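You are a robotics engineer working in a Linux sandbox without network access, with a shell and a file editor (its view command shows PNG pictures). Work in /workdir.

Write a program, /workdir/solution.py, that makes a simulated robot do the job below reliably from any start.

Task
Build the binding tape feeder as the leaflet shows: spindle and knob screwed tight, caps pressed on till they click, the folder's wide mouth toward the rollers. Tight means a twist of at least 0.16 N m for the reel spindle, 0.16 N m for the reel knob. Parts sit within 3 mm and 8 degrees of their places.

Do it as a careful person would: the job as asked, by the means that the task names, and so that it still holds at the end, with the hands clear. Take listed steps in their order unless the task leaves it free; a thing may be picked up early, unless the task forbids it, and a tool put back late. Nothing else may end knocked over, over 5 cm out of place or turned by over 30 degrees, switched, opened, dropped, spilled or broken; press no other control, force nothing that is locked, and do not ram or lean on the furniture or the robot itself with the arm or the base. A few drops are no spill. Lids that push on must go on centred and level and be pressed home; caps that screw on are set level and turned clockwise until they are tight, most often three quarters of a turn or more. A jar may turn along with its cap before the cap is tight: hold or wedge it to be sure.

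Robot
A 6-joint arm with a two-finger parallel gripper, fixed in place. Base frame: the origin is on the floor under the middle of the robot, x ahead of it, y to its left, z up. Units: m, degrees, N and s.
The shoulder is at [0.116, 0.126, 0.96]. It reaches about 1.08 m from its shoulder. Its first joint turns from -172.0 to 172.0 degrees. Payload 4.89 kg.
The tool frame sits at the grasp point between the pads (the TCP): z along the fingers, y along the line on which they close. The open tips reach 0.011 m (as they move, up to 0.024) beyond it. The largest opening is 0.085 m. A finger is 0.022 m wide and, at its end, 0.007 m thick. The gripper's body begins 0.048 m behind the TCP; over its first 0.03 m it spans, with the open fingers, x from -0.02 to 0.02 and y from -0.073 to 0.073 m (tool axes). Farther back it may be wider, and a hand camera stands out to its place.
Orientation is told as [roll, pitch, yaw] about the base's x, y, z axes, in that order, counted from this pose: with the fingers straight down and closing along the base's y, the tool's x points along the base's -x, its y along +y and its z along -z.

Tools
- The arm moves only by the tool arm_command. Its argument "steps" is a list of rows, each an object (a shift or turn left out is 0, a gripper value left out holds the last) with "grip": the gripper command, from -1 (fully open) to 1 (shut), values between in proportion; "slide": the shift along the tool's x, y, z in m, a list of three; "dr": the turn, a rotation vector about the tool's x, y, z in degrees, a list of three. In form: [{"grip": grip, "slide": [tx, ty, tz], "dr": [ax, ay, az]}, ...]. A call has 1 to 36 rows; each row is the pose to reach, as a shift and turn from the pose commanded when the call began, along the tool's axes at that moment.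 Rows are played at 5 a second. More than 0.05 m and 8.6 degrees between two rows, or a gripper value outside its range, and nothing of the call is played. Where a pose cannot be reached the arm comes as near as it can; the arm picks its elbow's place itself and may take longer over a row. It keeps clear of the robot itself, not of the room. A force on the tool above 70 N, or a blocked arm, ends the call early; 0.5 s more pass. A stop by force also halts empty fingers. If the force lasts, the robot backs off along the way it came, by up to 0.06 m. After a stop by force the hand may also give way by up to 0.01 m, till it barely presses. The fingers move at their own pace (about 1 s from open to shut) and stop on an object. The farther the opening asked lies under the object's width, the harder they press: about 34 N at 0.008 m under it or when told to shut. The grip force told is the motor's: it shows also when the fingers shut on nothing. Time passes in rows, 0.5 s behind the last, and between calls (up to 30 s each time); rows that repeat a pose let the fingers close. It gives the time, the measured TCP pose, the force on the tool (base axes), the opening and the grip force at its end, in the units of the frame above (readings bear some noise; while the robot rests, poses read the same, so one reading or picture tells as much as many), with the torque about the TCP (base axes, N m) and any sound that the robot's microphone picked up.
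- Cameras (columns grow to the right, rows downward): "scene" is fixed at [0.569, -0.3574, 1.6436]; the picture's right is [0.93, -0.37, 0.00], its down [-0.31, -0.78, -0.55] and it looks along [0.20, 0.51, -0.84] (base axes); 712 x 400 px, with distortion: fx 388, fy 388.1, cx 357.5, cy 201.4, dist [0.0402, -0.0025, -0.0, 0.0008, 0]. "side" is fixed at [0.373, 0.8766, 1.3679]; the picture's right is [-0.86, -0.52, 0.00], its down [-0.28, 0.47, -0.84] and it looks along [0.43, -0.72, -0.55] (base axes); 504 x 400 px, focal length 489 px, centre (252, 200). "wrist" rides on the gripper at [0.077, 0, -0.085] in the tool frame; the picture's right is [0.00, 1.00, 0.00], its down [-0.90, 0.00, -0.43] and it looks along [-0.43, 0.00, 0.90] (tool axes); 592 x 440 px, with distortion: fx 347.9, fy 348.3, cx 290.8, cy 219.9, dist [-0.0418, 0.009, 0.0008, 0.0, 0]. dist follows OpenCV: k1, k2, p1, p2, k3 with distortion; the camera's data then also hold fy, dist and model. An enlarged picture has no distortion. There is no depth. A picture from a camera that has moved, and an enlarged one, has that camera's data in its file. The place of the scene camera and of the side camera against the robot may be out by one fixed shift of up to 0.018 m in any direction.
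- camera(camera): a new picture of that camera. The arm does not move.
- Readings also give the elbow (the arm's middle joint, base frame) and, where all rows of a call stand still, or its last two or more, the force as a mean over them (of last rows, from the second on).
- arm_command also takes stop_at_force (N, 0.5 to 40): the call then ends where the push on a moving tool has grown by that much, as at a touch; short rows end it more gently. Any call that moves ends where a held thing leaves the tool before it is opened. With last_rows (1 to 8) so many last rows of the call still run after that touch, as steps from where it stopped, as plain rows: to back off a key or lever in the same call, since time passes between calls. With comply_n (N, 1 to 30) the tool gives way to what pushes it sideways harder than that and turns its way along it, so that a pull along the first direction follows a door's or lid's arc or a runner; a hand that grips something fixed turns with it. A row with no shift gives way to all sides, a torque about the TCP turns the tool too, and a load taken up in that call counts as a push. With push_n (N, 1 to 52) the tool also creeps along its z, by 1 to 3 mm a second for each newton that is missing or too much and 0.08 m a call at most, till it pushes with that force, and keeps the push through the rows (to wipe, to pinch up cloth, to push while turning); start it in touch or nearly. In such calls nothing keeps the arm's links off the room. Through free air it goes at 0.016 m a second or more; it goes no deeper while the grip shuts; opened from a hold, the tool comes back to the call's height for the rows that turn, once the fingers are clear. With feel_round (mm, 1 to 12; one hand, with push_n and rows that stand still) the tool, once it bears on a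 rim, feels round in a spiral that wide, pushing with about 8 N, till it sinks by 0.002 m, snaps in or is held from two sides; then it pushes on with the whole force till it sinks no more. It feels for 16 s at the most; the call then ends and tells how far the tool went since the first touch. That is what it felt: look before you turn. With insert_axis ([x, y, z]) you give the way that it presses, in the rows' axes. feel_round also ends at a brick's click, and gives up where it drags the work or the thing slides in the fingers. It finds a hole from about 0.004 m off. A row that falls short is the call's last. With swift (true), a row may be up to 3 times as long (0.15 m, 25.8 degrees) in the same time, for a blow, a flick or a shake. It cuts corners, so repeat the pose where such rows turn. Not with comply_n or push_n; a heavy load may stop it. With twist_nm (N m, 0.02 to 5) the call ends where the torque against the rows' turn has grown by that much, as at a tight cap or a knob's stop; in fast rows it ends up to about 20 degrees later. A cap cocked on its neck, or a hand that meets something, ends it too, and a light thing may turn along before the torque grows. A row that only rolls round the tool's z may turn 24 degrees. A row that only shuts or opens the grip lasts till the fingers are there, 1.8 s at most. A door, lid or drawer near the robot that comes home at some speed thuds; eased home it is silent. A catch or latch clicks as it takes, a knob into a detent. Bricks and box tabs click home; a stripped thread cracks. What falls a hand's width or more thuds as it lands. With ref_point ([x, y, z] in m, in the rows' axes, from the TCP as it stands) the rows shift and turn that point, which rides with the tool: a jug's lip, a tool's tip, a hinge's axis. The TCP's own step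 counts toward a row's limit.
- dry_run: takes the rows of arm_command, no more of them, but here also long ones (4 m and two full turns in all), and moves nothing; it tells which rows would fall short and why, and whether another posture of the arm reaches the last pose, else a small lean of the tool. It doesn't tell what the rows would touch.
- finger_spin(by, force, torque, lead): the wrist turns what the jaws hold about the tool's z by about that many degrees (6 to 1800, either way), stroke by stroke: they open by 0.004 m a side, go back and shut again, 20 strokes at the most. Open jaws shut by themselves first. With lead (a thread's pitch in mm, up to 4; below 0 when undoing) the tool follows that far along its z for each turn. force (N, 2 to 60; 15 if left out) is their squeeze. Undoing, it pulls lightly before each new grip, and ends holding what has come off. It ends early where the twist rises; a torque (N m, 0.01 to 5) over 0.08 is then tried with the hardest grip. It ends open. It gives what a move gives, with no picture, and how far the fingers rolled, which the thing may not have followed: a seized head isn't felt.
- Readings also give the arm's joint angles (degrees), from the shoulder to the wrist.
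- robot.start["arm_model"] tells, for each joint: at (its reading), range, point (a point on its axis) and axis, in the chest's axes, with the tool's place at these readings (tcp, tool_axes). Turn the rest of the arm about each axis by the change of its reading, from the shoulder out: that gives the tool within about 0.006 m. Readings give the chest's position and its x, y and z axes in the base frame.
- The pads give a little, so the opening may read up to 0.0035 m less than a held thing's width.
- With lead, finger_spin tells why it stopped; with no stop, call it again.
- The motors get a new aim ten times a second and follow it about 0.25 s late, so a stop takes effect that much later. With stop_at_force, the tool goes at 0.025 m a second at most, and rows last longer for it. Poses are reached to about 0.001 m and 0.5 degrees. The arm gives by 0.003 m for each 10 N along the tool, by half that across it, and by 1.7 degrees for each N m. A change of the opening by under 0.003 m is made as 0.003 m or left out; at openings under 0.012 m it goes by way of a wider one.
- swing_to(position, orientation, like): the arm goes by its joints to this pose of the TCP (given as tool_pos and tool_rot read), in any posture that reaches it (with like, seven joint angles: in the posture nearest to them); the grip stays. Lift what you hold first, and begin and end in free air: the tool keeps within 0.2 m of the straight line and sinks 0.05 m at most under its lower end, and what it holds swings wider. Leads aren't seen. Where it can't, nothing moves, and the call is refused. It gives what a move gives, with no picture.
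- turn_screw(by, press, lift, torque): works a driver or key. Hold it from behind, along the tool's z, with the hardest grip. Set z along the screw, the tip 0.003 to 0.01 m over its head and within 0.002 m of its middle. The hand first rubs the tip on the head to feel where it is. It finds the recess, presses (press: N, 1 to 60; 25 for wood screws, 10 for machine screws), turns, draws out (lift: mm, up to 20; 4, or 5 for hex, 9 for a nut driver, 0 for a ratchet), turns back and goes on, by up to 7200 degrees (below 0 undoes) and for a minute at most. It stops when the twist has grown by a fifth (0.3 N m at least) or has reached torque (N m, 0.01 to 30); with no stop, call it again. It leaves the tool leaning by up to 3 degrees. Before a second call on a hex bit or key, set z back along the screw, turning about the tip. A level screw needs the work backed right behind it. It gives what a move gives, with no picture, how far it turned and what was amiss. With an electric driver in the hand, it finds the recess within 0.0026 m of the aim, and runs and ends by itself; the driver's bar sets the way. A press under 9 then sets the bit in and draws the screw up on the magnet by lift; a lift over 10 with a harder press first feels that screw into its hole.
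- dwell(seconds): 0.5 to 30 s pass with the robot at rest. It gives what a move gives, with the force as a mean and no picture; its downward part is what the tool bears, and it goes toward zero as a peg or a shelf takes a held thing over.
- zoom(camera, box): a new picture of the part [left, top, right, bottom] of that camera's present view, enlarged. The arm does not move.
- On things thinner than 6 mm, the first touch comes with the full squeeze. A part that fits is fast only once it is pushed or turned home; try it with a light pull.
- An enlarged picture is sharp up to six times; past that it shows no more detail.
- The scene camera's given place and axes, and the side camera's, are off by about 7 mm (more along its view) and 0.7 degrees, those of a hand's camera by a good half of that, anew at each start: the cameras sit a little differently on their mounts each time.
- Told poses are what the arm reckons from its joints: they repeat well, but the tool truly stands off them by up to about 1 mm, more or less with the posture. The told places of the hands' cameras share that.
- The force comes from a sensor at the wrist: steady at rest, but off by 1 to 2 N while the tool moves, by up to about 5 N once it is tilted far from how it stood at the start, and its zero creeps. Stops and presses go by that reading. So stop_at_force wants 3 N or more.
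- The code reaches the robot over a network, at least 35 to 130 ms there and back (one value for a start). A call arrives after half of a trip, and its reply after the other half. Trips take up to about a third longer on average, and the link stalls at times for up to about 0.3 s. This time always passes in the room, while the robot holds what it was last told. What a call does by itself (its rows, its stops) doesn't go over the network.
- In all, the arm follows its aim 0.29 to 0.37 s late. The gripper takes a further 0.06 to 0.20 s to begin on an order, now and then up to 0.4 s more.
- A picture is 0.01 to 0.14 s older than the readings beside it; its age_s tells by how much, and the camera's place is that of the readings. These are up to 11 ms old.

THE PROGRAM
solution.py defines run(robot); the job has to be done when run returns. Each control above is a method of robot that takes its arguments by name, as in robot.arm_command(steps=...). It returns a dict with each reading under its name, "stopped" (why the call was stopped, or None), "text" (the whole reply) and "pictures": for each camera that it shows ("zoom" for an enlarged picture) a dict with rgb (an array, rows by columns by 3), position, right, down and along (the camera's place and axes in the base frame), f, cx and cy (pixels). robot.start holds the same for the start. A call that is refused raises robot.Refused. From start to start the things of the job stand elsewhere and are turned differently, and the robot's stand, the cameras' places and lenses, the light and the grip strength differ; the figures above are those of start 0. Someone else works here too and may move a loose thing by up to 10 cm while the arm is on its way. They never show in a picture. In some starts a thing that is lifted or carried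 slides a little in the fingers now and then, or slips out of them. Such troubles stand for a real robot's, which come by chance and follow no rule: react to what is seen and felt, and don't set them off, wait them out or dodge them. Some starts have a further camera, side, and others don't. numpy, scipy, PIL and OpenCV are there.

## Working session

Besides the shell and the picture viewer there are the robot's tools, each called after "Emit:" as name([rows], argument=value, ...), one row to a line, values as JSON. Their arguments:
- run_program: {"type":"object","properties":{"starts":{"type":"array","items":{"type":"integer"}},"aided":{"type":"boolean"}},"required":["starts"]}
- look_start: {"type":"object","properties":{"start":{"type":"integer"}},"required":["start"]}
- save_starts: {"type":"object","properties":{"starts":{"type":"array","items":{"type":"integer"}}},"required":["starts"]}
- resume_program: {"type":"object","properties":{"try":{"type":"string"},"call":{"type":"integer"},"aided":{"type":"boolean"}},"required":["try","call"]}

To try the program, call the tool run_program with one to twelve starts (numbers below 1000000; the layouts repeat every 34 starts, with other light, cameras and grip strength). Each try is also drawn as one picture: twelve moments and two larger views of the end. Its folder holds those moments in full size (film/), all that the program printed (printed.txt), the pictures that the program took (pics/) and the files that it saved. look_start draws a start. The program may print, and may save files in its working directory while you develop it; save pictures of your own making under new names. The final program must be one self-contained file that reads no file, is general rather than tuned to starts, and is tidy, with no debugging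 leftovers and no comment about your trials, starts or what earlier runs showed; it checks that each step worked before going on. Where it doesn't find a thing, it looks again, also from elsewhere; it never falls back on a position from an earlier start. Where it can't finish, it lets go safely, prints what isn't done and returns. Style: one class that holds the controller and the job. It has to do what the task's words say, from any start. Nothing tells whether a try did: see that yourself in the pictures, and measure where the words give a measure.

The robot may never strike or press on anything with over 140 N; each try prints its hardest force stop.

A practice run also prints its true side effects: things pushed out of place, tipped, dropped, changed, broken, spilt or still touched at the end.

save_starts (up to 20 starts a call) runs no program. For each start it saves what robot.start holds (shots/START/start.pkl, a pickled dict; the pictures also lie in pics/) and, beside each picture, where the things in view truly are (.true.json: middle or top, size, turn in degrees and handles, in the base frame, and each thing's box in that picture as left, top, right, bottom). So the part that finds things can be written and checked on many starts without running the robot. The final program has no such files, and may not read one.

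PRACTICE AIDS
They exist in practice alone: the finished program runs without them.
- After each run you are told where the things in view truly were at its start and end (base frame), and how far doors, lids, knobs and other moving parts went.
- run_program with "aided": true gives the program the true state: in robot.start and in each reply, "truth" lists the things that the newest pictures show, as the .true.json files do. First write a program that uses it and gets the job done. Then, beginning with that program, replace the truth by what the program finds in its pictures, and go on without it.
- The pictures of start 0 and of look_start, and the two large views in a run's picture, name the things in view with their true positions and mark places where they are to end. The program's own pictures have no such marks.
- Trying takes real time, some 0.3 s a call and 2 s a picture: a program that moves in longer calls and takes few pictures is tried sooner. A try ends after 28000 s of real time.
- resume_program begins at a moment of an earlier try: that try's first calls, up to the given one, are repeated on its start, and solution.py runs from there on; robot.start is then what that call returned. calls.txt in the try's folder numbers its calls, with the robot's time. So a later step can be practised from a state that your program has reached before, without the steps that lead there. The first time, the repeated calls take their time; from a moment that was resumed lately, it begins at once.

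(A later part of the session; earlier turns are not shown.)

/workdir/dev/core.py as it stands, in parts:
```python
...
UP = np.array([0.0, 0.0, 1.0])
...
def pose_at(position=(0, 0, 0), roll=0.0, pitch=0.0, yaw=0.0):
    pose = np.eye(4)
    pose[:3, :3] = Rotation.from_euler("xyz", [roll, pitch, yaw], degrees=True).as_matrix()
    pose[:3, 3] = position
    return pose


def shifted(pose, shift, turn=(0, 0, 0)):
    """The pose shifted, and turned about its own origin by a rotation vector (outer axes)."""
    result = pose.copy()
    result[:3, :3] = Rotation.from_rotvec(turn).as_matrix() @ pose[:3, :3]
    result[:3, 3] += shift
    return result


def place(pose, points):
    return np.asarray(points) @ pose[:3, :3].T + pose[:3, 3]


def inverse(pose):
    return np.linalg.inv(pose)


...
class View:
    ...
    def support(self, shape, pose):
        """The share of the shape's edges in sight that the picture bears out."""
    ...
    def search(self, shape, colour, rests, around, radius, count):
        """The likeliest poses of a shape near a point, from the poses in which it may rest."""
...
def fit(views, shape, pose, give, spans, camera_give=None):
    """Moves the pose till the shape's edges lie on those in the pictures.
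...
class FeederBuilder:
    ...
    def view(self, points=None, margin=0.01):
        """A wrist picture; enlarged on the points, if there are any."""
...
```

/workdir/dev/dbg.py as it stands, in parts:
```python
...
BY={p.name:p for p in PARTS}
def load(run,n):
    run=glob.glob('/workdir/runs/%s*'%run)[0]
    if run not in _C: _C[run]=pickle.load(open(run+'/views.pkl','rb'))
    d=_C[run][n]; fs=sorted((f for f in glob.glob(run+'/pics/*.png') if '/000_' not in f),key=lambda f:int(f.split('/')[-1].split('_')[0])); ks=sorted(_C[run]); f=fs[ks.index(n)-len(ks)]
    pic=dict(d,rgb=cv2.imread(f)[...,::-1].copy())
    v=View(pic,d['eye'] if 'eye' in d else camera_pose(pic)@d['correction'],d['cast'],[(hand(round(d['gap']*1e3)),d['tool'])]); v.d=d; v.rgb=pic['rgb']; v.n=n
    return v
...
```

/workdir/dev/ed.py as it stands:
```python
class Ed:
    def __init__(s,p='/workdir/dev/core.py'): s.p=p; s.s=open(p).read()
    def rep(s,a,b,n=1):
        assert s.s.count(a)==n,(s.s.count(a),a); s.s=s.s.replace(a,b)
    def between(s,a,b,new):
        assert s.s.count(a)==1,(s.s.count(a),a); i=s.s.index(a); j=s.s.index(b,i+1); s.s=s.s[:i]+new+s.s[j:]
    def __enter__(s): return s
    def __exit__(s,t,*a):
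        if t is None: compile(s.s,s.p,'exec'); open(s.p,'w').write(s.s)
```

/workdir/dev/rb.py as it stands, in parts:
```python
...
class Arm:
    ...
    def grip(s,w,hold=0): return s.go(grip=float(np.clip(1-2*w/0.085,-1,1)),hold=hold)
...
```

View /workdir/dev/m.png

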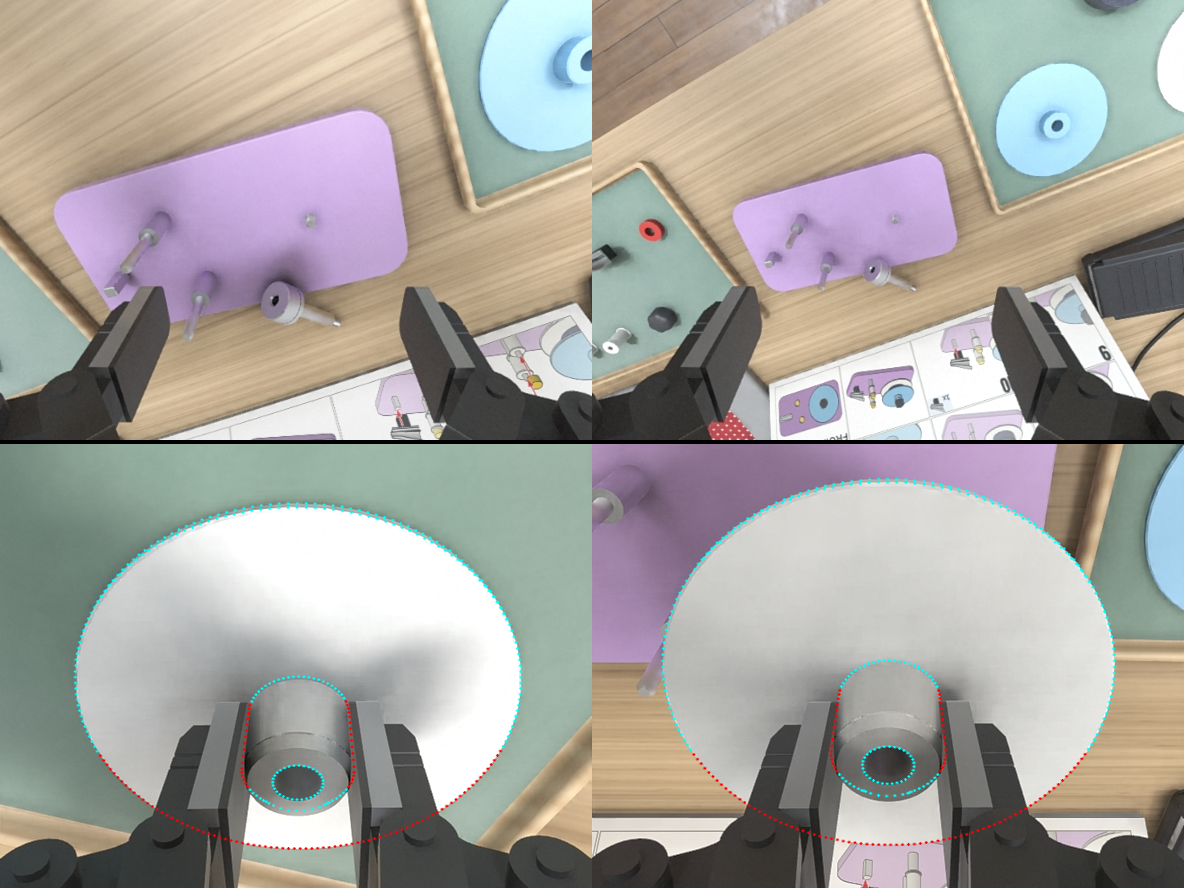

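```bash
cd /workdir
cd dev && python3 - <<'EOF'
from ed import Ed
with Ed() as e:
    e.rep("def fit(views, shape, pose, give, spans, camera_give=None):","def fit(views, shape, pose, give, spans, axes=np.eye(3), camera_give=(0, 0, 0, 0, 0, 0)):")
    e.rep("""    give tells how far the pose may be out along and about x, y and z (mm, degrees), spans how
""","""    give tells how far the pose may be out along and about the axes (mm, degrees), spans how
""")
    e.rep("freedom = np.r_[give, np.zeros(6) if camera_give is None else camera_give] * units","freedom = np.r_[give, camera_give] * units")
    e.rep("""            axes, eye = view.eye[:3, :3], view.eye[:3, 3]
            scatter = 0.3 * reach
            rows.append(np.c_[slope, np.cross(points - pose[:3, 3], slope), -slope @ axes,
                              -np.cross(points - eye, slope) @ axes] * freedom / scatter)
""","""            lens, eye = view.eye[:3, :3], view.eye[:3, 3]
            scatter = 0.3 * reach
            rows.append(np.c_[slope @ axes, np.cross(points - middle, slope) @ axes, -slope @ lens,
                              -np.cross(points - eye, slope) @ lens] * freedom / scatter)
""")
    e.rep("""        rows, gaps, trust = [np.zeros((0, 12))], [[]], [[]]
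""","""        rows, gaps, trust = [np.zeros((0, 12))], [[]], [[]]
        middle = place(pose, shape.middle)
""")
    e.rep("""        pose = shifted(pose, step[:3], step[3:6])
""","""        pose = shifted(pose, axes @ step[:3], axes @ step[3:6], middle)
""")
    e.between("def shifted(pose, shift","def place(",'''def shifted(pose, shift, turn=(0, 0, 0), pivot=(0, 0, 0)):
    """The pose turned by a rotation vector about a pivot, then shifted; all in outer axes."""
    motion = pose_at(np.add(pivot, shift))
    motion[:3, :3] = Rotation.from_rotvec(turn).as_matrix()
    return motion @ pose_at(np.negative(pivot)) @ pose


''')
    e.rep("""        self.height = self.points[:, 2].max()
""","""        self.height = self.points[:, 2].max()
        self.middle = np.average(self.points, 0, self.lengths) * UP
""")
    e.rep("0.5, 0.5), (4, 4, 4, 0.6, 0.6, 0.6))","0.5, 0.5), camera_give=(4, 4, 4, 0.6, 0.6, 0.6))")
    e.rep("""            miss = np.linalg.norm(np.cross(rays, middle - eye), axis=1)
""","""            if (planes[:, :3] @ eye + planes[:, 3]).max() < 0.01:
                continue    # the camera's own housing
            miss = np.linalg.norm(np.cross(rays, middle - eye), axis=1)
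""")
EOF
cat > t.py <<'EOF'
from dbg import *
import re,collections
out=collections.defaultdict(list)
def holdfit(v,part,pose):
    best=[]
    for spans in ((1.5,1,0.6,0.4,0.4),(5,3,2,1,0.6,0.4,0.4)):
        p=fit([v],part.shape,pose,(3,0.3,3,0,3,0),spans,v.d['tool'][:3,:3]); best.append((v.support(part.shape,p),p))
    return max(best,key=score)
for d in sorted(glob.glob('/workdir/runs/015*')+glob.glob('/workdir/runs/018*')):
    run=d.split('/')[-1]; last=None; ref=None
    for l in open(d+'/log.txt'):
        m=re.search(r'#(\d+) view',l)
        if m: last=int(m[1])
        if l.startswith('NOTE in hand'): ref=last
        if l.startswith('NOTE hold'):
            a=load(run,ref); b=load(run,last); part=BY[b.d['held']]; H=b.d['in_hand']
            s0,p0=holdfit(a,part,a.d['tool']@H); p0=inverse(a.d['tool'])@p0
            s1,p1=holdfit(b,part,b.d['tool']@p0); p1=inverse(b.d['tool'])@p1
            rot=lambda p,q: Rotation.from_matrix(p[:3,:3]@q[:3,:3].T).as_rotvec(degrees=True)[1]
            out[part.name].append((run,(p0-H)[0,3]*1e3,(p0-H)[2,3]*1e3,rot(p0,H),(p1-p0)[0,3]*1e3,(p1-p0)[2,3]*1e3,rot(p1,p0),s0,s1))
    _C=None; import dbg; dbg._C.clear()
for k,v in out.items():
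    A=np.array([x[1:] for x in v]); med=np.median(A,0); mad=1.48*np.median(abs(A-med),0)
    print(k,len(v),'bias',med[:3],'+-',mad[:3],'diff',med[3:6],'+-',mad[3:6])
    for x in v:
        if abs(x[4])>0.8 or abs(x[5])>1 or abs(x[6])>1.5: print('    ',x[0][4:],np.array(x[4:]))
EOF
time python3 t.py
```

```text
spindle 16 bias [-0.28  0.13 -0.71] +- [0.19 0.32 0.13] diff [-0.08  0.12  0.11] +- [0.05 0.08 0.06]
     start35 [-0.08  1.74  0.13  0.97  0.98]
     start48 [-0.07  1.11  0.02  0.94  0.95]
bush 15 bias [-0.9   1.05 -1.17] +- [0.15 0.24 0.13] diff [-0.32  0.62  0.27] +- [0.1  0.24 0.11]
     start51 [-0.67  1.11  0.08  1.    0.98]
lower disc 17 bias [-0.11  0.21 -0.15] +- [0.09 0.33 0.14] diff [ 0.01 -0.04  0.02] +- [0.04 0.09 0.13]
     start5 [-0.07 -1.35 -2.3   0.93  0.89]
     start35 [ 3.78 -0.27 -2.23  0.83  0.83]
     start38 [ 1.82 -0.59 -2.56  0.88  0.92]
     start51 [-0.2  -0.93 -1.71  0.76  0.86]
tape roll 15 bias [ 0.18 -0.03  0.53] +- [0.07 0.13 0.27] diff [-0.22 -0.14 -1.5 ] +- [0.12 0.18 0.15]
     start16 [-0.31 -0.19 -1.64  0.88  0.97]
     start3 [-0.17 -0.18 -1.51  0.89  0.92]
     start5 [-0.32 -0.31 -2.57  0.92  0.97]
     start9 [-0.39  0.02 -2.35  0.91  0.98]
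     start35 [-0.25 -0.02 -1.5   0.94  0.97]
     start41 [-0.32  0.   -1.53  0.92  0.96]
     start46 [-0.38 -0.17 -2.56  0.87  0.96]
     start48 [-0.15 -0.28 -1.51  0.93  0.95]
     start52 [-0.22 -0.14 -1.5   0.91  0.98]
upper disc 16 bias [-0.11  0.16 -0.5 ] +- [0.1  0.26 0.25] diff [ 0.09 -0.08  0.06] +- [0.06 0.08 0.62]
     start48 [0.14 3.36 0.06 0.93 0.92]
knob 15 bias [-0.64  1.98  4.14] +- [0.38 0.5  0.27] diff [ 0.44 -1.06 -0.12] +- [0.29 0.64 0.5 ]
     start11 [ 0.59 -1.5  -0.81  0.91  0.8 ]
     start3 [ 0.55 -1.06  0.63  0.83  0.91]
     start5 [ 0.52 -1.1  -0.12  0.92  0.84]
     start35 [ 0.63 -1.5  -0.52  0.92  0.79]
     start38 [ 0.03 -1.95  0.23  0.9   0.93]
     start47 [ 0.63 -1.36 -0.12  0.92  0.82]
     start48 [ 1.04 -2.    0.21  0.9   0.81]
     start52 [ 0.52 -1.15 -0.34  0.94  0.84]
roller 30 bias [ 1.07 -0.91  0.62] +- [0.26 0.35 0.13] diff [-0.36  0.47  0.13] +- [0.75 0.61 0.3 ]
     start16 [-2.2   3.16  1.1   0.92  0.95]
     start16 [-1.17  0.81 -1.18  0.9   0.92]
     start3 [-1.55  1.44 -1.    0.95  0.92]
     start5 [-2.01  0.99 -2.36  0.94  0.97]
     start9 [-1.67 -0.36 -1.04  0.95  0.9 ]
     start9 [-0.43  1.31  2.34  0.93  0.92]
     start35 [-3.    0.89 -1.91  0.94  0.92]
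     start38 [-3.62  4.01 -0.06  0.84  0.88]
     start41 [-2.27  2.89  0.53  0.91  0.86]
     start46 [-1.63  1.52 -1.01  0.88  0.89]
     start47 [-2.47  2.11 -2.    0.88  0.99]
     start48 [-0.99  0.36 -1.4   0.94  0.91]
     start51 [-0.83  1.99  2.51  0.95  0.89]
     start52 [-2.8   2.4  -2.14  0.96  0.94]
     start52 [-1.13  0.66 -1.38  0.89  0.97]
cap 30 bias [-1.33  1.52 -1.59] +- [0.27 0.38 0.14] diff [-0.45  0.79  0.39] +- [0.12 0.2  0.22]
     start16 [-0.57  1.04  0.64  1.    0.99]
     start38 [-0.13  2.12  0.64  0.96  1.  ]
     start41 [-0.6   1.04  0.66  1.    1.  ]
     start47 [-0.58  1.06  0.49  1.    1.  ]
     start51 [-0.53  2.22  0.23  1.    0.87]
     start51 [-0.68  1.2   0.67  1.    1.  ]
folder 15 bias [-0.23 -2.23 -2.87] +- [0.47 1.56 0.95] diff [-0.12 -0.11 -0.05] +- [0.25 0.3  0.15]
     start16 [-1.71 -1.12 -2.39  0.81  0.77]
     start47 [-1.69 -1.71 -3.21  0.79  0.76]
     start52 [-2.51 -0.24 -3.41  0.82  0.85]
real	0m34.667s
user	0m33.580s
sys	0m0.641s
```

```bash
cd /workdir; wc -l dev/*.py; sed -n 1,560p dev/core.py
```

```text
    59 dev/ba.py
  1078 dev/core.py
  1065 dev/core_015.py
    46 dev/dbg.py
     9 dev/ed.py
    23 dev/geo.py
    39 dev/geo2.py
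    11 dev/mont.py
    70 dev/rb.py
    11 dev/reach.py
    17 dev/sheet.py
    26 dev/t.py
    12 dev/t2.py
   425 dev/vision_old.py
    70 dev/wrap.py
  2961 total
"""Builds the binding tape feeder, guided by the wrist camera and the wrist's force sensor.

Poses are 4 x 4 matrices in the robot's base frame, in metres. The tables of shapes are in mm.
"""

from collections import namedtuple
from copy import copy
from functools import lru_cache
from operator import itemgetter

import cv2
import numpy as np
from scipy.spatial import ConvexHull
from scipy.spatial.transform import Rotation

MM = 0.001
DEGREE = np.pi / 180
UP = np.array([0.0, 0.0, 1.0])
score = itemgetter(0)


# ---------------------------------------------------------------------------------- geometry

def pose_at(position=(0, 0, 0), roll=0.0, pitch=0.0, yaw=0.0):
    pose = np.eye(4)
    pose[:3, :3] = Rotation.from_euler("xyz", [roll, pitch, yaw], degrees=True).as_matrix()
    pose[:3, 3] = position
    return pose


def shifted(pose, shift, turn=(0, 0, 0), pivot=(0, 0, 0)):
    """The pose turned by a rotation vector about a pivot, then shifted; all in outer axes."""
    motion = pose_at(np.add(pivot, shift))
    motion[:3, :3] = Rotation.from_rotvec(turn).as_matrix()
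    return motion @ pose_at(np.negative(pivot)) @ pose


def place(pose, points):
    return np.asarray(points) @ pose[:3, :3].T + pose[:3, 3]


def inverse(pose):
    return np.linalg.inv(pose)


def apart(first, second):
    """The level distance between two poses."""
    return np.linalg.norm(first[:2, 3] - second[:2, 3])


def yaw_of(pose):
    return np.degrees(np.arctan2(pose[1, 0], pose[0, 0]))


def ring(radius, z, at=(0, 0), sides=32, phase=0.0):
    angles = (np.arange(sides) + phase) * 2 * np.pi / sides
    return np.c_[at[0] + radius * np.cos(angles), at[1] + radius * np.sin(angles), [z] * sides]


def turned(*profile, at=(0, 0)):
    """The corners of a round convex solid, from the (radius, height) pairs of its profile."""
    sides = 64 if profile[0][0] > 20 else 32
    return np.vstack([ring(radius, z, at, sides) for radius, z in profile])


def rim(xs, ys, z, rounding):
    """A level rectangle with rounded corners, as a closed line."""
    arcs = np.split(ring(rounding, z, sides=36, phase=0.5), 4)
    centres = [(xs[1], ys[1]), (xs[0], ys[1]), (xs[0], ys[0]), (xs[1], ys[0])]
    return np.vstack([arc + (x - rounding * np.sign(arc[:, 0].mean()),
                             y - rounding * np.sign(arc[:, 1].mean()), 0)
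                      for arc, (x, y) in zip(arcs, centres)])


def block(xs, ys, zs, rounding=0.0):
    """The corners of a box, its upright edges rounded if asked."""
    return np.vstack([rim(xs, ys, z, rounding) for z in zs])


def slab_rim(inset, z):
    return rim((inset - 110, 110 - inset), (inset - 57.5, 57.5 - inset), z, 20 - inset)


def slot(x, radius, top):
    """A cross-section of the folder's funnel: upright, with round ends, standing on its plate."""
    across, up, _ = ring(radius, 0, sides=16).T
    return np.vstack([np.c_[[x] * 16, across, up + z] for z in (24 + radius, top - radius)])


class Shape:
    """A thing as convex solids, with points along the edges that a camera can see on it.

    Marks are closed level lines on upward faces, such as the rim of a hole.
    """

    def __init__(self, solids, marks=(), spacing=2.0):
        self.solids, edges = [], []
        for corners in solids:
            hull = ConvexHull(np.unique(np.round(corners, 6), axis=0) * MM)
            middle = hull.points.mean(0)
            self.solids.append((np.unique(hull.equations.round(7), axis=0), middle,
                                np.linalg.norm(hull.points - middle, axis=1).max()))
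            for face, neighbours in enumerate(hull.neighbors):
                for corner, other in enumerate(neighbours):
                    planes = hull.equations[[face, other]]
                    bend = planes[0, :3] @ planes[1, :3]
                    if face < other and bend < 0.9999:
                        ends = hull.points[np.delete(hull.simplices[face], corner)]
                        edges.append((*ends, planes, bend < 0.5))
        for line in marks:
            planes = np.array([[0, 0, 1, -line[0, 2] * MM]] * 2)
            edges += [(a * MM, b * MM, planes, True) for a, b in zip(line, np.roll(line, 1, 0))]
        samples = []
        for start, end, planes, sharp in edges:
            length = np.linalg.norm(end - start)
            count = int(np.ceil(length / (spacing * MM)))
            samples += [(start + (end - start) * (k + 0.5) / count, (end - start) / length,
                         planes, sharp, length / count) for k in range(count)]
        self.points, self.tangents, self.planes, self.sharp, self.lengths = map(
            np.array, zip(*samples))
        self.radius = np.hypot(*self.points[:, :2].T).max()
        self.height = self.points[:, 2].max()
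        self.middle = np.average(self.points, 0, self.lengths) * UP

    def joined(self, other, offset):
        """This shape with another one added at an offset."""
        def moved(planes):
            return planes - (planes[..., :3] @ offset)[..., None] * [0, 0, 0, 1]

        both = copy(self)
        both.solids = self.solids + [(moved(planes), middle + offset, size)
                                     for planes, middle, size in other.solids]
        both.points = np.vstack([self.points, other.points + offset])
        both.planes = np.vstack([self.planes, moved(other.planes)])
        for name in ("tangents", "sharp", "lengths"):
            setattr(both, name, np.concatenate([getattr(self, name), getattr(other, name)]))
        return both

    def hides(self, points, eye, margin):
        """Which points (own frame) lie behind the solids, grown by the margin, for this eye."""
        hidden = np.zeros(len(points), bool)
        rays = (eye - points) / np.linalg.norm(eye - points, axis=1)[:, None]
        for planes, middle, size in self.solids:
            if (planes[:, :3] @ eye + planes[:, 3]).max() < 0.01:
                continue    # the camera's own housing
            miss = np.linalg.norm(np.cross(rays, middle - eye), axis=1)
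            near = ~hidden & (miss < size + 2 * abs(margin))
            rate = (eye - points[near]) @ planes[:, :3].T + 1e-12
            crossing = (margin - points[near] @ planes[:, :3].T - planes[:, 3]) / rate
            enter = np.where(rate < 0, crossing, 0).max(1, initial=0)
            hidden[near] = enter < np.where(rate > 0, crossing, 1).min(1, initial=1)
        return hidden

    def distance(self, points):
        """About how far the nearest of the points (own frame) is from the solids."""
        return min((points @ planes[:, :3].T + planes[:, 3]).max(1).min(initial=1.0)
                   for planes, _, _ in self.solids)

    def edges_seen(self, eye):
        """The indices of the edge points that show from this eye (own frame)."""
        facing = self.planes[:, :, :3] @ eye + self.planes[:, :, 3] > 0
        index = np.flatnonzero((facing[:, 0] != facing[:, 1]) | (self.sharp & facing.any(1)))
        return index[~self.hides(self.points[index], eye, -0.1 * MM)]


# ------------------------------------------------------------------------------------ things

# Colours as log(red / green), log(blue / green), log(brightness), each with its spread.
PURPLE = (0.24, 0.29, 5.1), (0.11, 0.11, 0.8)
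GREEN = (-0.17, -0.14, 4.6), (0.08, 0.08, 0.8)
STEEL = (0.02, -0.04, 4.9), (0.07, 0.08, 0.7)
BLACK = (0.01, -0.02, 3.7), (0.10, 0.10, 0.5)
WHITE = (0.01, -0.01, 5.4), (0.06, 0.07, 0.5)
BLUE = (-0.31, 0.15, 5.0), (0.12, 0.10, 0.7)
NAVY = (0.0, 0.17, 3.9), (0.10, 0.11, 0.6)
RED = (1.0, -0.07, 4.4), (0.30, 0.15, 0.8)
YELLOW = (0.19, -1.15, 4.6), (0.12, 0.35, 0.8)

STUD, PIN_A, PIN_B, PEG = (-52, 0), (40, -24), (28, 26), (85, 8)
BASE_SIZE = np.array([220, 115]) * MM
BASE_TOP = 14 * MM
MAT, TRAY_RIM = 5 * MM, 8 * MM     # a tray's mat over the table, its rim over the mat
BASE = Shape(
    [np.vstack([slab_rim(inset, z) for inset, z in
                ((1.5, 2), (0.4, 2.5), (0, 3.5), (0, 12.5), (0.4, 13.55), (1.5, 14))]),
     block((81.2, 88.8), (4.2, 11.8), (14, 33.9)), turned((3, 14), (3, 24.6), (2, 25.6), at=STUD)]
    + [turned((6, 14), (6, 38), at=pin) for pin in (PIN_A, PIN_B)]
    + [turned((3, 38), (3, 69.5), (1.9, 71.5), at=pin) for pin in (PIN_A, PIN_B)],
< truncated lines 240-315 >
...lf.blockers = list(blockers)
        red, green, blue = cv2.split(np.log(cv2.GaussianBlur(rgb, (0, 0), 1.0) + 8))
        self.tone = np.dstack([red - green, blue - green, (red + green + blue) / 3]) - cast
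        soft = cv2.GaussianBlur(np.sqrt(rgb), (0, 0), 1.0)
        self.slopes = [cv2.Sobel(soft, -1, *order, scale=1 / 8) for order in ((1, 0), (0, 1))]
        self.grain = max(0.03, np.percentile(np.linalg.norm(self.slopes[0], axis=2), 60))
        self.responses = None

    def project(self, points):
        local = (np.asarray(points) - self.eye[:3, 3]) @ self.eye[:3, :3]
        flat = local[..., :2] / np.maximum(local[..., 2:], MM)
        if self.distortion is not None:
            k1, k2, p1, p2, k3 = self.distortion
            square = (flat ** 2).sum(-1, keepdims=True)
            near = np.minimum(square, 1.5)
            skew = np.array([p2, p1])
            flat = (flat * (1 + near * (k1 + near * (k2 + near * k3)) + 2 * (flat @ skew)[..., None])
                    + near * skew)
        return flat * self.focal + self.centre

    def pixel_size(self, point):
        return (point - self.eye[:3, 3]) @ self.eye[:3, 2] / self.focal[0]

    def frames(self, pixels):
        return ((pixels > 3) & (pixels < self.size - 4)).all(-1)

    def shows(self, points):
        """Which points are in the picture and behind no blocker."""
        shown = self.frames(self.project(points))
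        for shape, pose in self.blockers:
            back = inverse(pose)
            shown[shown] = ~shape.hides(place(back, points[shown]), place(back, self.eye[:3, 3]),
                                        0.8 * MM)
        return shown

    def lookup(self, image, pixels, *channel):
        column, row = np.moveaxis(np.clip(pixels + 0.5, 0, self.size - 1).astype(int), -1, 0)
        return image[(row, column, *channel)]

    def outline(self, shape, pose):
        """The shape's visible edge points, their normals in the picture and their weights."""
        index = shape.edges_seen(place(inverse(pose), self.eye[:3, 3]))
        points = place(pose, shape.points[index])
        along = (self.project(points + 0.1 * MM * shape.tangents[index] @ pose[:3, :3].T)
                 - self.project(points))
        length = np.linalg.norm(along, axis=1) + 1e-9
        return points, along[:, ::-1] * [1, -1] / length[:, None], length * shape.lengths[index]

    def edges_near(self, pixels, normals, span):
        """The offset along each normal to the clearest edge within the span, and its clarity."""
        steps = np.arange(-np.ceil(span) - 0.5, np.ceil(span) + 0.6, 0.5)
        probes = np.float32(pixels[:, None] + steps[:, None] * normals[:, None])
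        gx, gy = (cv2.remap(slope, probes, None, cv2.INTER_CUBIC) for slope in self.slopes)
        nx, ny = normals.T[:, :, None, None]
        across = np.linalg.norm(gx * nx + gy * ny, axis=2)
        along = np.linalg.norm(gx * ny - gy * nx, axis=2)
        left, mid, right = across[:, :-2], across[:, 1:-1], across[:, 2:]
        peaks = (mid >= left) & (mid > right) & (mid > 1.5 * along[:, 1:-1])
        best = (peaks * mid * np.exp(-0.5 * (steps[1:-1] / span) ** 2)).argmax(1)
        pick = np.arange(len(best)), best
        bend = np.minimum(left[pick] - 2 * mid[pick] + right[pick], -1e-9)
        offsets = steps[1:-1][best] + 0.25 * np.clip((left[pick] - right[pick]) / bend, -1, 1)
        return offsets, peaks[pick] * np.clip((mid[pick] / self.grain - 1.5) / 3, 0, 1)

    def edge_maps(self):
        """For each direction, how clear an edge of that direction runs next to each pixel."""
        if self.responses is None:
            gx, gy = self.slopes
            maps = []
            for angle in np.arange(self.BINS) * np.pi / self.BINS:
                nx, ny = np.float32([np.cos(angle), np.sin(angle)])
                across = np.linalg.norm(gx * nx + gy * ny, axis=2)
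                along = np.linalg.norm(gx * ny - gy * nx, axis=2)
                clarity = np.maximum(across - 1.5 * along - self.grain, 0)
                maps.append(cv2.dilate(clarity / (clarity + 3 * self.grain), np.ones((3, 3))))
            self.responses = np.dstack(maps)
        return self.responses

    def rate(self, shape, pose, shifts):
        """How well the shape's edges match the picture at each shift of the pose."""
        points, normals, weights = self.outline(shape, pose)
        chosen = np.searchsorted(np.cumsum(weights), np.linspace(0.01, 0.99, 64) * weights.sum())
        bins = np.round(np.arctan2(*normals[chosen].T[::-1]) * self.BINS / np.pi).astype(int)
        pixels = self.project(points[chosen] + shifts[:, None])
        return (self.lookup(self.edge_maps(), pixels, bins % self.BINS) * self.frames(pixels)).mean(1)

    def support(self, shape, pose):
        """The share of the shape's edges in sight that the picture bears out."""
        points, normals, weights = self.outline(shape, pose)
        shown = self.shows(points)
        if weights[shown].sum() < 0.2 * weights.sum():
            return 0.0
        slack = max(1.0, 0.5 * MM / self.pixel_size(pose[:3, 3]))
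        offsets, clarity = self.edges_near(self.project(points[shown]), normals[shown], slack)
        return np.average(clarity * (abs(offsets) <= slack), weights=weights[shown])

    def belief(self, part, pose):
        """From 0 to 1, how well both the edges and the colour speak for the part at this pose."""
        points = self.outline(part.shape, pose)[0]
        points = points[self.shows(points)]
        if len(points) < 8:
            return 0.0
        mask = np.zeros(self.size[::-1], np.uint8)
        cv2.fillConvexPoly(mask, cv2.convexHull(np.int32(self.project(points))), 1)
        share = likeness(self.tone[mask > 0], part.colour).mean()
        return self.support(part.shape, pose) * min(1, share / (0.1 if part.colour is STEEL else 0.25))

    def patches(self, colour, z, least_area, bridge=0.01):
        """Level rectangles (pose, sides) round the patches of a colour, the largest first."""
        cell = 2.5 * MM
        xs, ys = (np.arange(-0.6, 0.6, cell) + middle for middle in self.eye[:2, 3])
        pixels = self.project(np.dstack([*np.meshgrid(xs, ys), np.full((len(ys), len(xs)), z)]))
        mask = np.uint8(self.lookup(likeness(self.tone, colour), pixels) * self.frames(pixels) > 0.2)
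        mask = cv2.morphologyEx(mask, cv2.MORPH_OPEN, np.ones((2, 2)))
        _, labels = cv2.connectedComponents(cv2.dilate(mask, np.ones([int(bridge / cell) | 1] * 2)))
        areas = np.bincount(labels[mask > 0], minlength=1) * cell ** 2
        found = []
        for label in np.argsort(-areas)[:np.count_nonzero(areas > least_area)]:
            rows, columns = np.nonzero((labels == label) & (mask > 0))
            (x, y), sides, yaw = cv2.minAreaRect(np.float32(np.c_[xs[columns], ys[rows]]) / MM)
            pose = pose_at((x * MM, y * MM, z), yaw=yaw + 90 * (sides[0] < sides[1]))
            found.append((pose, np.sort(sides)[::-1] * MM))
        return found

    def search(self, shape, colour, rests, around, radius, count):
        """The likeliest poses of a shape near a point, from the poses in which it may rest."""
        pixel = self.pixel_size(around)
        steps = np.arange(-radius, radius, 2.5 * pixel)
        grid = np.dstack(np.meshgrid(steps, steps, [0.0])).reshape(-1, 3)
        grid = grid[np.linalg.norm(grid, axis=1) < radius] + around
        width = int(1.5 * shape.radius / pixel) | 1
        share = cv2.blur(likeness(self.tone, colour), (width, width))
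        candidates = []
        for rest in rests:
            middle = place(rest, [0, 0, shape.height / 2])
            pixels = self.project(grid + middle)
            tint = np.minimum(self.lookup(share, pixels) * self.frames(pixels) / 0.25, 1)
            spots, tint = grid[tint > 0.2], tint[tint > 0.2]
            _, tiles = np.unique(np.floor(spots[:, :2] / 0.1) @ [1, 100], return_inverse=True)
            for tile in np.unique(tiles):
                group = spots[tiles == tile]
                centre = group.mean(0)
                scores = self.rate(shape, shifted(rest, centre), group - centre)
                scores *= 0.5 + 0.5 * tint[tiles == tile]
                candidates += [(scores[k], shifted(rest, group[k]))
                               for k in np.argsort(-scores)[:12]]
        best = []
        for _, pose in sorted(candidates, key=score, reverse=True):
            if len(best) < count and all(
                    apart(pose, other) > 0.5 * shape.radius
                    or abs(pose[:3, :3] - other[:3, :3]).max() > 0.7 for other in best):
                best.append(pose)
        return best


def fit(views, shape, pose, give, spans, axes=np.eye(3), camera_give=(0, 0, 0, 0, 0, 0)):
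    """Moves the pose till the shape's edges lie on those in the pictures.

    give tells how far the pose may be out along and about the axes (mm, degrees), spans how
    far to look for edges in each round (mm). With camera_give, the views' common error on the
    camera's mount is fitted as well, and their eyes are corrected.
    """
    units = np.tile([MM] * 3 + [DEGREE] * 3, 2)
    freedom = np.r_[give, camera_give] * units
    moved = np.zeros(12)
    for span in spans:
        rows, gaps, trust = [np.zeros((0, 12))], [[]], [[]]
        middle = place(pose, shape.middle)
        for view in views:
            points, normals, weights = view.outline(shape, pose)
            shown = view.shows(points)
            if shown.sum() < 8:
                continue
            points, normals, weights = points[shown], normals[shown], weights[shown]
            pixels = view.project(points)
            reach = max(1.5, span * MM / view.pixel_size(pose[:3, 3]))
            offsets, clarity = view.edges_near(pixels, normals, reach)
            slope = np.stack([((view.project(points + step) - pixels) * normals).sum(1)
                              for step in np.eye(3) * 1e-5], 1) / 1e-5
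            lens, eye = view.eye[:3, :3], view.eye[:3, 3]
            scatter = 0.3 * reach
            rows.append(np.c_[slope @ axes, np.cross(points - middle, slope) @ axes, -slope @ lens,
                              -np.cross(points - eye, slope) @ lens] * freedom / scatter)
            gaps.append(offsets / scatter)
            trust.append(40 * clarity * weights ** 0.5 / (weights ** 0.5).sum())
        rows, gaps, trust = np.vstack(rows), np.concatenate(gaps), np.concatenate(trust)
        step, weights = np.zeros(12), trust / (1 + gaps ** 2 / 4)
        for _ in range(8):
            step = np.linalg.solve(rows.T * weights @ rows + np.eye(12),
                                   rows.T @ (weights * gaps) - moved)
            weights = trust / (1 + (gaps - rows @ step) ** 2)
        moved += step
        step *= freedom
        pose = shifted(pose, axes @ step[:3], axes @ step[3:6], middle)
        for view in views:
            view.eye = view.eye @ shifted(np.eye(4), step[6:9], step[9:])
    return pose


# ------------------------------------------------------------------------------------- robot

FINGERS_DOWN = np.diag([-1.0, 1.0, -1.0, 1.0])
SHOULDER = np.array([0.06, 0.0, 0.96])
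MOST_STRETCH = 0.80     # from the shoulder to the wrist; the straight arm has 0.817
MOST_ROLL = 160         # of the last joint, either way
FULL_OPENING = 0.085
FREE_HEIGHT = 0.11      # above the table, where the fingertips clear every part
LEAD = 1 * MM           # of both threads
FIRM_TWIST, LEAST_TWIST = 0.25, 0.2     # N m, aimed at and accepted; 0.16 counts as tight


def tool_at(position=(0, 0, 0), roll=0.0, pitch=0.0, yaw=0.0):
    return pose_at(position, roll, pitch, yaw) @ FINGERS_DOWN


def heading(tool):
    """The first joint's angle at this pose of the tool."""
    wrist = tool[:3, 3] - 0.242 * tool[:3, 2] - SHOULDER
    return np.degrees(np.arctan2(wrist[1], wrist[0])
                      - np.arcsin(min(1.0, 0.134 / np.hypot(*wrist[:2]))))


def overreach(tool):
    """How much farther than is comfortable the arm has to stretch for this pose."""
    side = pose_at(yaw=heading(tool))[:3, 1]
    link = np.cross(tool[:3, 2], side)
    wrist = tool[:3, 3] - 0.242 * tool[:3, 2] - 0.1 * link / np.linalg.norm(link) - 0.134 * side
    return np.linalg.norm(wrist - SHOULDER) - MOST_STRETCH


def angles_of(tool):
    """Roll, pitch and yaw of the tool, the yaw within the last joint's turn."""
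    roll, pitch, yaw = Rotation.from_matrix((tool @ FINGERS_DOWN)[:3, :3]).as_euler("xyz", True)
    return np.array([roll, pitch, (yaw - heading(tool) + 180) % 360 - 180 + heading(tool)])


def wrist_roll(tool):
    return angles_of(tool)[2] - heading(tool)


def tip_length(gap):
    """How far the fingertips reach beyond the TCP at this opening."""
    return 0.011 + 0.94 * (np.sqrt(0.05715 ** 2 - (gap / 2 - 0.0049) ** 2) - 0.04304)


@lru_cache(maxsize=None)
def hand(gap):
    """The gripper and its camera in the tool frame, at an opening in whole mm."""
    tip, half = tip_length(gap * MM) / MM, gap / 2
    solids = [block((-38, 38), (-73, 73), (-150, -48)), block((20, 100), (-25, 25), (-125, -90))]
    for side in (-1, 1):
        for depth, thickness, start, end in ((11, 8, 0, 15), (11, 14, 15, 34), (18, 38, 34, 72)):
            solids.append(block((-depth, depth), sorted((side * half, side * (half + thickness))),
                                (tip - end, tip - start)))
    return Shape(solids, spacing=20)


class Setback(Exception):
    """A step didn't work; it may be tried again."""


class FeederBuilder:
    """The controller and the job."""

    def __init__(self, robot):
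        self.robot = robot
        self.held = self.in_hand = self.origin = None
        self.take(robot.start)
        self.aim = self.tool
        self.lens = robot.camera(camera="wrist")["pictures"]["wrist"]
        self.mount = inverse(self.tool) @ camera_pose(self.lens)
        self.cast = np.zeros(3)
        self.base, self.built = None, BASE
        self.trays = []
        self.loose = {part.name: [] for part in PARTS}
        self.done = []

    # ---- moving

    def take(self, reply):
        """Notes a reply's readings, and notices a part that has left the fingers."""
        self.reply = reply
        self.tool = tool_at(reply["tool_pos"], *reply["tool_rot"])
        self.gap = reply["finger_gap"]
        if reply.get("stopped"):
            self.aim = self.tool
        if self.held and self.gap < (self.held.width - 5) * MM:
            part, self.held = self.held, None
            self.loose[part.name].insert(0, pose_at((*self.tool[:2, 3], self.table)))
            raise Setback(f"the {part.name} slipped out of the fingers")
        return bool(reply.get("stopped"))

    def follow(self, path, **options):
        """Takes the tool through the poses; tells whether it was stopped on the way."""
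        while path:
            steps = [inverse(self.aim) @ pose for pose in path[:36]]
            turns = Rotation.from_matrix([step[:3, :3] for step in steps])
```

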